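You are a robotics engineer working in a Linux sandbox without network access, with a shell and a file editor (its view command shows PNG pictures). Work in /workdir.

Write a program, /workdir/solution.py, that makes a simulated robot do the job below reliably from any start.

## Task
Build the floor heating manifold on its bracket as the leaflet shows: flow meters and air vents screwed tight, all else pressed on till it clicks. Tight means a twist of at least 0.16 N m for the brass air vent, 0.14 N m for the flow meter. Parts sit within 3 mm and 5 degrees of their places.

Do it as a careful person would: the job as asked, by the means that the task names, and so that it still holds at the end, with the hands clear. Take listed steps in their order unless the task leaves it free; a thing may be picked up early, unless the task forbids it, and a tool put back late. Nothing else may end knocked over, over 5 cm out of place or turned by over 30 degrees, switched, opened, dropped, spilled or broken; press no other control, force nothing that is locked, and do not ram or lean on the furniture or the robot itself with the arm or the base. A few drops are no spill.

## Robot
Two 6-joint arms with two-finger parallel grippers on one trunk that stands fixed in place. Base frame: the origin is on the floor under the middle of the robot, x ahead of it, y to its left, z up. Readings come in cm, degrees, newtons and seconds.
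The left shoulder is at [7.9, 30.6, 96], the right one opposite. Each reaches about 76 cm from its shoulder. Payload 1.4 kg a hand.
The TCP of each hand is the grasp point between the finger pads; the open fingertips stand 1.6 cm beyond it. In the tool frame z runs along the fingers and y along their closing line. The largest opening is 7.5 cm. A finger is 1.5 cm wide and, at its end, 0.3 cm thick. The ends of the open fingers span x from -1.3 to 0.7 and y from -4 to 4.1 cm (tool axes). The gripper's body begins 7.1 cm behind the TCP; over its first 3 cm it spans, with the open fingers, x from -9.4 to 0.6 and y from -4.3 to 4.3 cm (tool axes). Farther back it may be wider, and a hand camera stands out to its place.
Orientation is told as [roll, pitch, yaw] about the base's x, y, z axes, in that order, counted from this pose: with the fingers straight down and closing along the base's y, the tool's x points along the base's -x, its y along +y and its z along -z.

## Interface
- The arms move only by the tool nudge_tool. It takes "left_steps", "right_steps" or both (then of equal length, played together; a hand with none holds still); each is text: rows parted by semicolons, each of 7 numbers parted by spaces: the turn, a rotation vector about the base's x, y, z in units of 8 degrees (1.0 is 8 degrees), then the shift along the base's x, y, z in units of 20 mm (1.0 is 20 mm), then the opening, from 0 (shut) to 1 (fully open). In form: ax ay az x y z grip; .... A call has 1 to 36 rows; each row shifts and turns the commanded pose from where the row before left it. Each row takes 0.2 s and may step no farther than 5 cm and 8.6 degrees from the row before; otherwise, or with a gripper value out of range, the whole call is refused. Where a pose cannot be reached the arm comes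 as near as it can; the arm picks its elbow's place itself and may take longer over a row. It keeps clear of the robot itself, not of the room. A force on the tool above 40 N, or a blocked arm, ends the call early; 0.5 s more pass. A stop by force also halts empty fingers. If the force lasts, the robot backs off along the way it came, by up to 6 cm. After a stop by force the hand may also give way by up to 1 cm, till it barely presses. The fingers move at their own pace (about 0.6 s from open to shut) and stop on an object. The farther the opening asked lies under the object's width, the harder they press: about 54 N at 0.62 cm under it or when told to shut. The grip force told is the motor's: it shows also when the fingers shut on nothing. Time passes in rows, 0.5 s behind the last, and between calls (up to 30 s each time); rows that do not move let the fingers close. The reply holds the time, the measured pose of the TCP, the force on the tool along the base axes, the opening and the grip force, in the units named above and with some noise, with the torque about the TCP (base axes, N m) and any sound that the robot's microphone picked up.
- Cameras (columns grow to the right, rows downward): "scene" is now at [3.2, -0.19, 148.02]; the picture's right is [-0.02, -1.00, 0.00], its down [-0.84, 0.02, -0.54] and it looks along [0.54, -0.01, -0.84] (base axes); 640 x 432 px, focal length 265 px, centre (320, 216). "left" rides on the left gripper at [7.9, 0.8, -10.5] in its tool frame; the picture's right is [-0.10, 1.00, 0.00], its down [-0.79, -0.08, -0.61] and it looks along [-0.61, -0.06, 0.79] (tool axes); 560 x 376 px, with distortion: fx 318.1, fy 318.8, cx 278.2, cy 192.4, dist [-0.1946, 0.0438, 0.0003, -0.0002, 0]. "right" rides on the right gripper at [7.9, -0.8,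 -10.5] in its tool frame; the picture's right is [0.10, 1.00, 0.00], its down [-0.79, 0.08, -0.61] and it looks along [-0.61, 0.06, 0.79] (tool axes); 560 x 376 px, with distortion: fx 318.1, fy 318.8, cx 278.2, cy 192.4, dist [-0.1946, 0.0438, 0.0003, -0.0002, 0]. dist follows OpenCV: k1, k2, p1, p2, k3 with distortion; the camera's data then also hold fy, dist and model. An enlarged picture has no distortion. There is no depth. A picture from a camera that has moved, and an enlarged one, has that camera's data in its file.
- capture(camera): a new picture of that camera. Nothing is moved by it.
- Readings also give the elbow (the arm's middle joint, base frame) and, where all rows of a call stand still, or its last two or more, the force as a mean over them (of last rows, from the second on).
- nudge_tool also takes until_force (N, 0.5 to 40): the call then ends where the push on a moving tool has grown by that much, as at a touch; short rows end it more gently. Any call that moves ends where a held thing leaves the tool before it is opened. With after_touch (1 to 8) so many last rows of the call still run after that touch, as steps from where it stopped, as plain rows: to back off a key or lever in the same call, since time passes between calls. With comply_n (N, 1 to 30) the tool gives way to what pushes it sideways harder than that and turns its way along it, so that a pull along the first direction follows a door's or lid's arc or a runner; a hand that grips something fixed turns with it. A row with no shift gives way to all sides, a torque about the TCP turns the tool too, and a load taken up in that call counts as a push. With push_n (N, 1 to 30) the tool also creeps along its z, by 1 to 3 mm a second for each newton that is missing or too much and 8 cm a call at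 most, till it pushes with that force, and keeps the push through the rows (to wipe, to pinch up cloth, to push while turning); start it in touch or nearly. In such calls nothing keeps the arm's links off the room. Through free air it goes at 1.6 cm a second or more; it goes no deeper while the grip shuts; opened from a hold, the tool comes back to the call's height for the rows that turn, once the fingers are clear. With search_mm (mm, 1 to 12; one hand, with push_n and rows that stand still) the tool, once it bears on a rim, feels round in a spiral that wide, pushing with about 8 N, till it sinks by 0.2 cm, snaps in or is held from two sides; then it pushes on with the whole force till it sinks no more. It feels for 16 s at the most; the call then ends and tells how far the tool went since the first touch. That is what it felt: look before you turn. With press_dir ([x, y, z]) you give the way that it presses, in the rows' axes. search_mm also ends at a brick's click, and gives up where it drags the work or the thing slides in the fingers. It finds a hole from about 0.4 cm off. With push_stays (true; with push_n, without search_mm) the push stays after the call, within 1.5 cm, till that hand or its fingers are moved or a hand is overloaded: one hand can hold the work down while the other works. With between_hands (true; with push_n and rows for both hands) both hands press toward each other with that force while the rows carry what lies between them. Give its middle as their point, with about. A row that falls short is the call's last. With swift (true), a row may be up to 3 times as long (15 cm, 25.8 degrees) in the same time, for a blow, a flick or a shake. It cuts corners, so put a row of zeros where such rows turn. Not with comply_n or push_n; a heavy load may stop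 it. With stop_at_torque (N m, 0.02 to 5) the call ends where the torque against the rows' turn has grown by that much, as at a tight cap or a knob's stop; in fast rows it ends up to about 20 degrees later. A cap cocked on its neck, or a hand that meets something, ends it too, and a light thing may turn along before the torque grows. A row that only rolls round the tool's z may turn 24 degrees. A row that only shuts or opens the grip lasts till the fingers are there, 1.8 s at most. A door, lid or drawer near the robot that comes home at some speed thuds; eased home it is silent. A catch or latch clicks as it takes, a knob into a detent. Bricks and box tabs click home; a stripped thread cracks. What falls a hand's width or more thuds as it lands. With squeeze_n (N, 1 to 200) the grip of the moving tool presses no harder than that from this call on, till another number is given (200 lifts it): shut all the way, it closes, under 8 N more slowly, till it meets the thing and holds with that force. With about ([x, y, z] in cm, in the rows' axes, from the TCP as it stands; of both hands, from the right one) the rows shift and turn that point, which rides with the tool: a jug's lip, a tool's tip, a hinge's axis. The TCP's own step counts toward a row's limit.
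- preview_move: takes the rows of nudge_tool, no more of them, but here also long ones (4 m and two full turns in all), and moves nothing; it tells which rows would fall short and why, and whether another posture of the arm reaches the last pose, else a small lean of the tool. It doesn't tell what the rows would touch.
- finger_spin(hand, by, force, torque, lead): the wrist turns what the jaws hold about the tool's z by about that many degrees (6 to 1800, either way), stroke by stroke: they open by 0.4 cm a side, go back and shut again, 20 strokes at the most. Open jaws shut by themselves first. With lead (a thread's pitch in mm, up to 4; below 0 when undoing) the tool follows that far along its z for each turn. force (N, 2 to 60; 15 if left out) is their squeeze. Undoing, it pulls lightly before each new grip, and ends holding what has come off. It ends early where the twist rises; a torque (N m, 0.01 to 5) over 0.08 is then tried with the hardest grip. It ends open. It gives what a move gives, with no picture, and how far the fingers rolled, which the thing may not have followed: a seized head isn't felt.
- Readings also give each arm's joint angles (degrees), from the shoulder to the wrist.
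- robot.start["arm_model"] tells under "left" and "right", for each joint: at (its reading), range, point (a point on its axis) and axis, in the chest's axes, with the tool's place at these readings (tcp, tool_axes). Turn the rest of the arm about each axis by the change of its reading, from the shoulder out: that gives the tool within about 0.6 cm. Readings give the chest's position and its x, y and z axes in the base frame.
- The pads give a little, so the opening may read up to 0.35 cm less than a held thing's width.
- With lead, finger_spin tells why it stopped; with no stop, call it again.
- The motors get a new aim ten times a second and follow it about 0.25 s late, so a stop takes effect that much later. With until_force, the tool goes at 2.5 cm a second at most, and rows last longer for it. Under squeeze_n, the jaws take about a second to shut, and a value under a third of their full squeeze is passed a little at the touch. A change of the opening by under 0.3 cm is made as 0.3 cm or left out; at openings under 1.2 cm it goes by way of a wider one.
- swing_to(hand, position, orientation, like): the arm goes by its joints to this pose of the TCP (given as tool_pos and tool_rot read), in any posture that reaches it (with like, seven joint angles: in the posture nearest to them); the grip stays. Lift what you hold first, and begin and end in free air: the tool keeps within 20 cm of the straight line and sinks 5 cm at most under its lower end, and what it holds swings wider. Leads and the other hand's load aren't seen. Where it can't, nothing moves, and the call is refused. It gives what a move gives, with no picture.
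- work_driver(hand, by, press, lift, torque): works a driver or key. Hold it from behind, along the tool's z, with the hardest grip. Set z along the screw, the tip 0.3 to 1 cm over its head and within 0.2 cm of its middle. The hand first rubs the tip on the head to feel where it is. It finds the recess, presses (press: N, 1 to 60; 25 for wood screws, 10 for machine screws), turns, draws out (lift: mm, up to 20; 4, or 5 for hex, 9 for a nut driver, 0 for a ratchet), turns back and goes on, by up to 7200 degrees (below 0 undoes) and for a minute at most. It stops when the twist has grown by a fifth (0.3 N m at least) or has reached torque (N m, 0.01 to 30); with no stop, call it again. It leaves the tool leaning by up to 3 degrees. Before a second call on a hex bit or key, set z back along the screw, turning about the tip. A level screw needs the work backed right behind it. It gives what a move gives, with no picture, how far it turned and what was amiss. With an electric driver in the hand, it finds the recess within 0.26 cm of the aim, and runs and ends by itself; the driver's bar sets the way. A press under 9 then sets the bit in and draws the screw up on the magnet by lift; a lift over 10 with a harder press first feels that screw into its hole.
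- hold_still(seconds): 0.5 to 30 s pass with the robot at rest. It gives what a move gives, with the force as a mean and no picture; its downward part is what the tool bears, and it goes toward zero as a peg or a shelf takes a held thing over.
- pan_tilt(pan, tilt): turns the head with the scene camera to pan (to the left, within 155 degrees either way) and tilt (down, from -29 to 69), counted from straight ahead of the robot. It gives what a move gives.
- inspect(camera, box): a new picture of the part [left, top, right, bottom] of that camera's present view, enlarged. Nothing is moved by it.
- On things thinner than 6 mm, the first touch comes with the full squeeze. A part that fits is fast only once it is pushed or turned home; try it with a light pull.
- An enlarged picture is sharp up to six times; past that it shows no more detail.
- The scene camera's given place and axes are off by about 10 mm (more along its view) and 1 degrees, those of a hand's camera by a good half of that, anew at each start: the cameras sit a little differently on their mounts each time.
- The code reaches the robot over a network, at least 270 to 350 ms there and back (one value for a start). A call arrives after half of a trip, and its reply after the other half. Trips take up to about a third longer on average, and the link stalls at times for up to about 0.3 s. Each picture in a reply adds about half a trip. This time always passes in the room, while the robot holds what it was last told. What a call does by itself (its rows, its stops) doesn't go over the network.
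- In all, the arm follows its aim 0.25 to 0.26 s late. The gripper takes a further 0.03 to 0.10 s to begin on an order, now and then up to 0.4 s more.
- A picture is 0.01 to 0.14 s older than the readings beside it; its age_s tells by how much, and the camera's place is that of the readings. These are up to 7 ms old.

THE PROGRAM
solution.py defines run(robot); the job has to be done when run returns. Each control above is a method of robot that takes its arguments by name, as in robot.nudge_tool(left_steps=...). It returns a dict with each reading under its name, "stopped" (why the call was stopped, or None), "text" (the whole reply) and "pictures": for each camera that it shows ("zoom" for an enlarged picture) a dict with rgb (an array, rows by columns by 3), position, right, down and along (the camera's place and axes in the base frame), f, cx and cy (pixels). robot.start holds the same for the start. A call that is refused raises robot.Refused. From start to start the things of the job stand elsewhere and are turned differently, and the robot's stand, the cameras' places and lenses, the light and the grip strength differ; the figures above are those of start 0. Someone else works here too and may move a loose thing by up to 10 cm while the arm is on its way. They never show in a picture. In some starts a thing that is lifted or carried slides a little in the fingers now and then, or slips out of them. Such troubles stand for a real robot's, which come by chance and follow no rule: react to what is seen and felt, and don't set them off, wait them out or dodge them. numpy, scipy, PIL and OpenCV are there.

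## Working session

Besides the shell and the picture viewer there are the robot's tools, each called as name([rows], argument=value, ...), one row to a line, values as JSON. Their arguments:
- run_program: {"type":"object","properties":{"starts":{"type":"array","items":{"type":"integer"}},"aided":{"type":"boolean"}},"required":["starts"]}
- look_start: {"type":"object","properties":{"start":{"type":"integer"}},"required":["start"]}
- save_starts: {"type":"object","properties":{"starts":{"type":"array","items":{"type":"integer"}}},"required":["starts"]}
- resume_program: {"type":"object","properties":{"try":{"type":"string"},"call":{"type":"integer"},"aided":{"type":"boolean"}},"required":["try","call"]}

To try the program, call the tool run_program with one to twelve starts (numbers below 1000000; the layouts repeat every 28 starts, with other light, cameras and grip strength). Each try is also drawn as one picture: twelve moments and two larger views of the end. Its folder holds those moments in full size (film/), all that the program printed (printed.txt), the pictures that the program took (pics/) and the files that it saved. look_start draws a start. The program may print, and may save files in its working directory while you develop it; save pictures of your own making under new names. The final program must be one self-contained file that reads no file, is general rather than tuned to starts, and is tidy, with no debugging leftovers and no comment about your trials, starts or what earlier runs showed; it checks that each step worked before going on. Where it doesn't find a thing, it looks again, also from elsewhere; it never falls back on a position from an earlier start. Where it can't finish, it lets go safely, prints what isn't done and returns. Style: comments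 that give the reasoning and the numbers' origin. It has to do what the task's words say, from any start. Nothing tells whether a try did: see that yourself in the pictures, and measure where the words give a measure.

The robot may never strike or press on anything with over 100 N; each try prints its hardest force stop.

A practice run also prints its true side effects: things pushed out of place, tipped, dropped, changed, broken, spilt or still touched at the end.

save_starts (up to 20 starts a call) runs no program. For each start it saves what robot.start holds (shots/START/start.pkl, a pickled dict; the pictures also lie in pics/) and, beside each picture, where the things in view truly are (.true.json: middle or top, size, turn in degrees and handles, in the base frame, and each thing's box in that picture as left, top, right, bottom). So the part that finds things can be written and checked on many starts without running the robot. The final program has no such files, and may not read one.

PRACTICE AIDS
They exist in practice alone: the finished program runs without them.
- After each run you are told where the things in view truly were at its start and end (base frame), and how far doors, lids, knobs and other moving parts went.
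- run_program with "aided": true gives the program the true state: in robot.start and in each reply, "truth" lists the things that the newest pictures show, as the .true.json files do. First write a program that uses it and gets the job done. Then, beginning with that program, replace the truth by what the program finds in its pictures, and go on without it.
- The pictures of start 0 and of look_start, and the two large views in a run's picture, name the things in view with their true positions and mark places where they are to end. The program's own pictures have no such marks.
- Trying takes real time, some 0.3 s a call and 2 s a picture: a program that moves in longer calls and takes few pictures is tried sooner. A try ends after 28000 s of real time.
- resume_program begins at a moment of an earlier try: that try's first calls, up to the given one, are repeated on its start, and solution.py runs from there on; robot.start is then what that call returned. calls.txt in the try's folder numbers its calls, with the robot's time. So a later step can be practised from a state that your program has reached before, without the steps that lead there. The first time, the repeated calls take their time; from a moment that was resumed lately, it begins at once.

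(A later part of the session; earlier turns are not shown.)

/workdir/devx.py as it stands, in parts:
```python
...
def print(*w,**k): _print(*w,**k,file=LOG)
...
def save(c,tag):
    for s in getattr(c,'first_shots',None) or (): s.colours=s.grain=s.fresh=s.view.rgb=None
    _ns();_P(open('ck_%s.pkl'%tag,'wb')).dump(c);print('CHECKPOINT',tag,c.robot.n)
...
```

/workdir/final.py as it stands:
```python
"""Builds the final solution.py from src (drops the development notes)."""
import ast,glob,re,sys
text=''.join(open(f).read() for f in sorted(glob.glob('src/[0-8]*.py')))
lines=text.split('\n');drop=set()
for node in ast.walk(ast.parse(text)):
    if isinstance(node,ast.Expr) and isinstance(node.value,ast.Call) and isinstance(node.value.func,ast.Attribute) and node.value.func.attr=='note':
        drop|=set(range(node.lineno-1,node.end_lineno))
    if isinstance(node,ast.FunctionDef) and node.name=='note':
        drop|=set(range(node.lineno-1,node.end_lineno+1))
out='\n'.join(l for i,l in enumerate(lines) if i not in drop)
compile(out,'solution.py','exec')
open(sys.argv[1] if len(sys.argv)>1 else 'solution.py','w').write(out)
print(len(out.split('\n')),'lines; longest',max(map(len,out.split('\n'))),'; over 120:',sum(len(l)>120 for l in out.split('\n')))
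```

resume_program(try="069_start226", call=873, aided=true)

```text
start 226: the program ran to its end; ended at 1940 s after 1 calls; force stops 0; side effects: none; picture: runs/072_start226/film.png
truly, at the start (base frame, cm): red flow bar middle [48.6, 31.2, 78.3], turned -3.0 degrees; blue return bar middle [48.2, 23.2, 78.3], turned -3.0 degrees; flow meter middle [67.2, -21.6, 78.6], turned -91.0 degrees; flow meter middle [67.1, -27.6, 78.6], turned -91.0 degrees; flow meter middle [67.0, -33.6, 78.6], turned -91.0 degrees; red locking collar middle [42.3, 12.3, 74.9], turned -120.0 degrees; red locking collar middle [43.1, 4.8, 74.9], turned -106.0 degrees; red locking collar middle [42.4, -11.0, 74.9], turned -99.0 degrees; brass air vent middle [61.2, -21.5, 78.3], turned -91.0 degrees; brass air vent middle [61.0, -33.5, 78.3], turned -91.0 degrees; white valve head middle [45.7, -22.6, 76.7], turned -112.0 degrees; white valve head middle [45.4, -29.5, 76.7], turned -112.0 degrees; white valve head middle [42.9, -38.0, 76.7], turned -79.0 degrees; red thermometer middle [54.7, -21.4, 75.8], turned -91.0 degrees; blue thermometer middle [54.5, -33.4, 75.8], turned -91.0 degrees; bar rest middle [49.1, 27.2, 75.3], turned -93.0 degrees
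truly, at the end (base frame, cm): red flow bar middle [62.5, -0.8, 84.3], turned -90.0 degrees; blue return bar middle [52.5, -0.8, 80.3], turned -90.0 degrees; flow meter middle [62.5, -1.5, 89.0], turned -58.0 degrees; flow meter middle [62.5, 4.0, 89.0], turned -36.0 degrees; flow meter middle [62.5, -7.0, 89.0], turned -67.0 degrees; red locking collar middle [62.5, -7.0, 87.9], turned -148.0 degrees; red locking collar middle [62.5, 4.0, 87.9], turned -142.0 degrees; red locking collar middle [62.5, -1.5, 87.9], turned -76.0 degrees; brass air vent middle [62.5, -13.3, 88.7], turned -100.0 degrees; brass air vent middle [52.4, -13.3, 84.7], turned -120.0 degrees; white valve head middle [52.5, 4.0, 84.9], turned -59.0 degrees; white valve head middle [52.5, -1.5, 84.8], turned -59.0 degrees; white valve head middle [52.5, -7.0, 84.9], turned -26.0 degrees; red thermometer middle [62.5, 10.3, 87.5], turned -119.0 degrees; blue thermometer middle [52.6, 10.3, 83.5], turned -74.0 degrees; bar rest middle [49.1, 27.2, 75.3], turned -93.0 degrees
red flow bar [62.5, -0.8, 84.3] tilt 0; blue return bar [52.5, -0.8, 80.3] tilt 0; flow meter [62.5, -1.5, 89.0] tilt 0; flow meter [62.5, 4.0, 89.0] tilt 0; flow meter [62.5, -7.0, 89.0] tilt 0; red locking collar [62.5, -7.0, 87.9] tilt 0; red locking collar [62.5, 4.0, 87.9] tilt 0; red locking collar [62.5, -1.5, 87.9] tilt 0; brass air vent [62.5, -13.3, 88.7] tilt 0; brass air vent [52.4, -13.3, 84.7] tilt 0; white valve head [52.5, 4.0, 84.9] tilt 0; white valve head [52.5, -1.5, 84.8] tilt 1; white valve head [52.5, -7.0, 84.9] tilt 0; red thermometer [62.5, 10.3, 87.5] tilt 1; blue thermometer [52.6, 10.3, 83.5] tilt 1; bar rest [49.1, 27.2, 75.3] tilt 0
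```

resume_program(try="069_start225", call=855, aided=true)

```text
start 225: the program ran to its end; ended at 1983 s after 1 calls; force stops 0; side effects: none; picture: runs/073_start225/film.png
truly, at the start (base frame, cm): red flow bar middle [53.3, 22.6, 78.3], turned 10.0 degrees; blue return bar middle [54.7, 14.7, 78.3], turned 10.0 degrees; flow meter middle [65.4, -30.2, 78.6], turned -86.0 degrees; flow meter middle [65.8, -36.1, 78.6], turned -86.0 degrees; flow meter middle [66.2, -42.1, 78.6], turned -86.0 degrees; red locking collar middle [40.6, 3.2, 74.9], turned -101.0 degrees; red locking collar middle [42.8, -4.1, 74.9], turned -114.0 degrees; red locking collar middle [42.6, -11.0, 74.9], turned -109.0 degrees; brass air vent middle [59.4, -30.6, 78.3], turned -86.0 degrees; brass air vent middle [60.2, -42.5, 78.3], turned -86.0 degrees; white valve head middle [42.2, -22.3, 76.7], turned -60.0 degrees; white valve head middle [43.1, -33.1, 76.7], turned -110.0 degrees; white valve head middle [43.5, -40.4, 76.7], turned -86.0 degrees; red thermometer middle [52.9, -31.0, 75.8], turned -86.0 degrees; blue thermometer middle [53.7, -43.0, 75.8], turned -86.0 degrees; drilled parts block middle [59.6, -36.6, 75.1], turned -86.0 degrees
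truly, at the end (base frame, cm): red flow bar middle [62.5, -5.8, 84.3], turned -90.0 degrees; blue return bar middle [52.5, -5.8, 80.3], turned -90.0 degrees; flow meter middle [62.5, -1.0, 89.0], turned -13.0 degrees; flow meter middle [62.5, -6.5, 89.0], turned -33.0 degrees; flow meter middle [62.5, -12.0, 89.0], turned -21.0 degrees; red locking collar middle [62.5, -12.0, 87.9], turned -109.0 degrees; red locking collar middle [62.5, -1.0, 87.9], turned -146.0 degrees; red locking collar middle [62.5, -6.5, 87.9], turned -88.0 degrees; brass air vent middle [62.5, -18.3, 88.7], turned -86.0 degrees; brass air vent middle [52.5, -18.3, 84.7], turned -102.0 degrees; white valve head middle [52.5, -1.0, 84.8], turned -24.0 degrees; white valve head middle [52.5, -6.5, 84.9], turned -36.0 degrees; white valve head middle [52.5, -12.0, 84.8], turned -35.0 degrees; red thermometer middle [62.5, 5.3, 87.5], turned -71.0 degrees; blue thermometer middle [52.5, 5.3, 83.5], turned -86.0 degrees; drilled parts block middle [59.6, -36.6, 75.1], turned -86.0 degrees
red flow bar [62.5, -5.8, 84.3] tilt 0; blue return bar [52.5, -5.8, 80.3] tilt 0; flow meter [62.5, -1.0, 89.0] tilt 0; flow meter [62.5, -6.5, 89.0] tilt 0; flow meter [62.5, -12.0, 89.0] tilt 0; red locking collar [62.5, -12.0, 87.9] tilt 0; red locking collar [62.5, -1.0, 87.9] tilt 0; red locking collar [62.5, -6.5, 87.9] tilt 0; brass air vent [62.5, -18.3, 88.7] tilt 0; brass air vent [52.5, -18.3, 84.7] tilt 0; white valve head [52.5, -1.0, 84.8] tilt 1; white valve head [52.5, -6.5, 84.9] tilt 0; white valve head [52.5, -12.0, 84.8] tilt 1; red thermometer [62.5, 5.3, 87.5] tilt 1; blue thermometer [52.5, 5.3, 83.5] tilt 1; drilled parts block [59.6, -36.6, 75.1] tilt 0
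```

```bash
cd /workdir; python final.py; cmp solution.py tmp/solution_065.py && echo restored; ls runs/066_start218/film; python -c "
from PIL import Image
print(Image.open('runs/066_start218/film.png').size)"; for d in runs/066_start21[89] runs/066_start22[01] runs/069_start22[34]; do echo "== $d"; cat $d/printed.txt; done
```

```text
2256 lines; longest 120 ; over 120: 0
restored
00_0s.png
01_93s.png
02_143s.png
03_238s.png
04_368s.png
05_505s.png
06_780s.png
07_1016s.png
08_1254s.png
09_1545s.png
10_1809s.png
11_2221s.png
(1280, 1000)
== runs/066_start218
valve head, left boss: the valve head does not go in
valve head, middle boss: right arm stopped in row 23 (right hand): the held thing left the tool; the commanded pose is now the measured one
The manifold is built.
== runs/066_start219
collar, left meter: left arm stopped in row 7 (left hand): the held thing left the tool; the commanded pose is now the measured one
collar, left meter: left arm stopped in row 4 (left hand): the held thing left the tool; the commanded pose is now the measured one
The manifold is built.
== runs/066_start220
The manifold is built.
== runs/066_start221
The manifold is built.
== runs/069_start223
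The manifold is built.
== runs/069_start224
The manifold is built.
```

View /workdir/runs/066_start218/film.png

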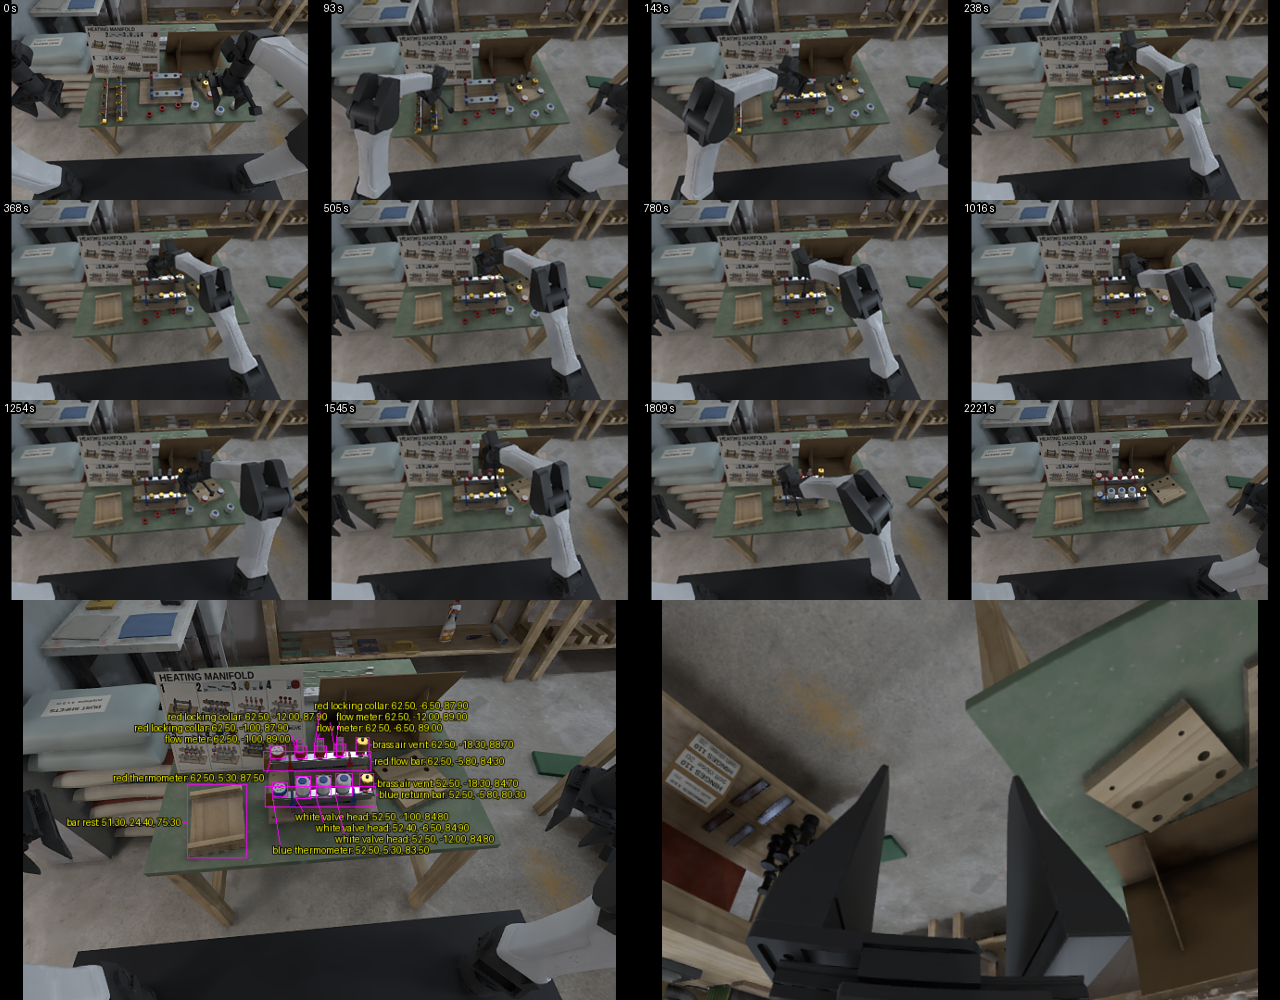

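```bash
cd /workdir; python - <<'E'
from PIL import Image, ImageDraw
runs=['066_start219','066_start220','066_start221','069_start223','069_start224']
tiles=[]
for r in runs:
    im=Image.open(f'runs/{r}/film.png').convert('RGB').crop((20,670,620,900)).resize((1200,460),Image.LANCZOS)
    ImageDraw.Draw(im).text((5,5),r,fill=(255,255,255)); tiles.append(im)
for name,ts in (('a',tiles[:3]),('b',tiles[3:])):
    o=Image.new('RGB',(1200,460*len(ts)))
    for i,t in enumerate(ts): o.paste(t,(0,460*i))
    o.save(f'tmp/ends_{name}.png')
E
```

```text
(no output)
```

View /workdir/tmp/ends_a.png

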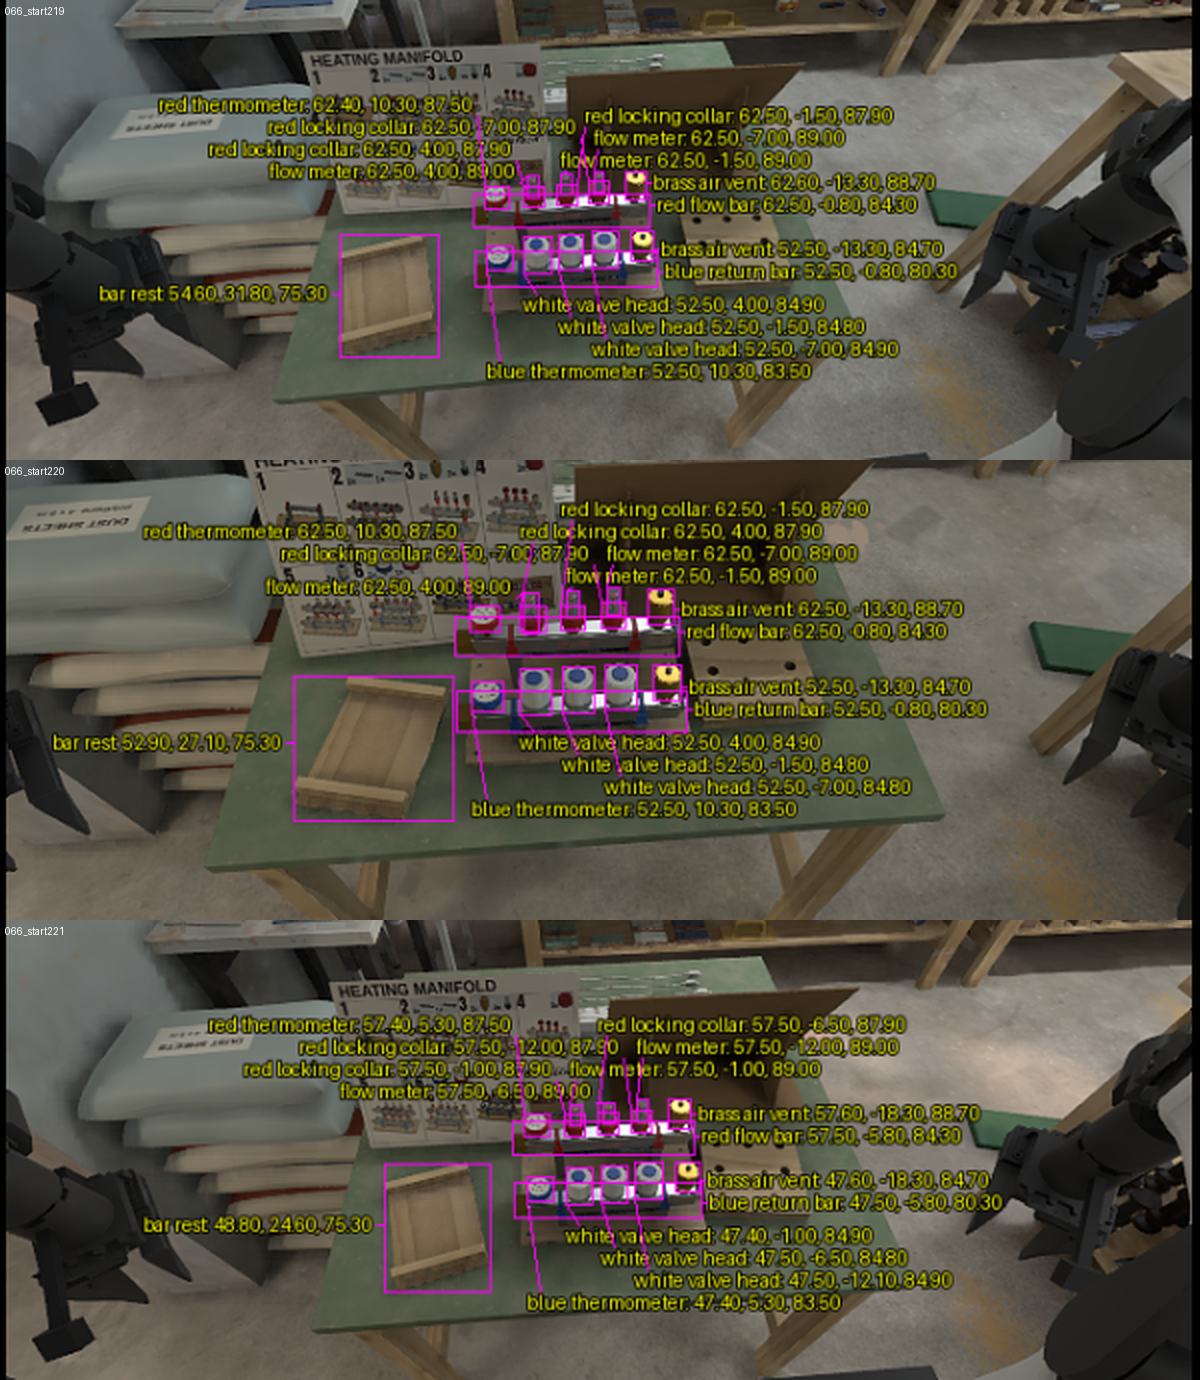

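View /workdir/tmp/ends_b.png

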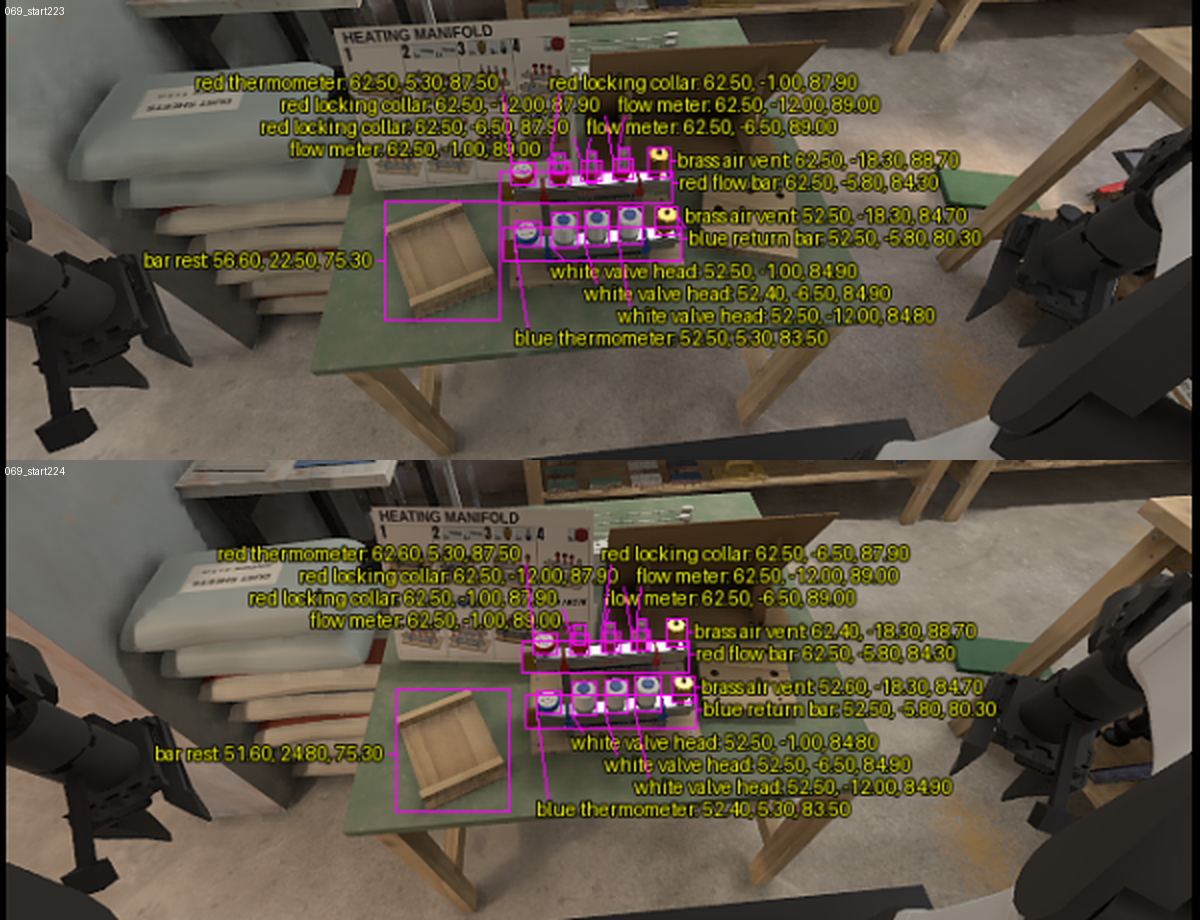

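```bash
cd /workdir; cmp solution.py runs/069_start227/solution.py && cmp solution.py runs/065_start200/solution.py && echo "identical to the tried program"; grep -nE "truth|open\(|pickle|imread|imwrite" solution.py; python -c "import solution; print(solution.run)"; tail -4 solution.py
```

```text
identical to the tried program
<function run at 0x7f9f52527b00>

def run(robot):
    left = Job(robot).build()
    print('Not done: ' + '; '.join('%s (%s)' % step[:2] for step in left) if left else 'The manifold is built.')
```

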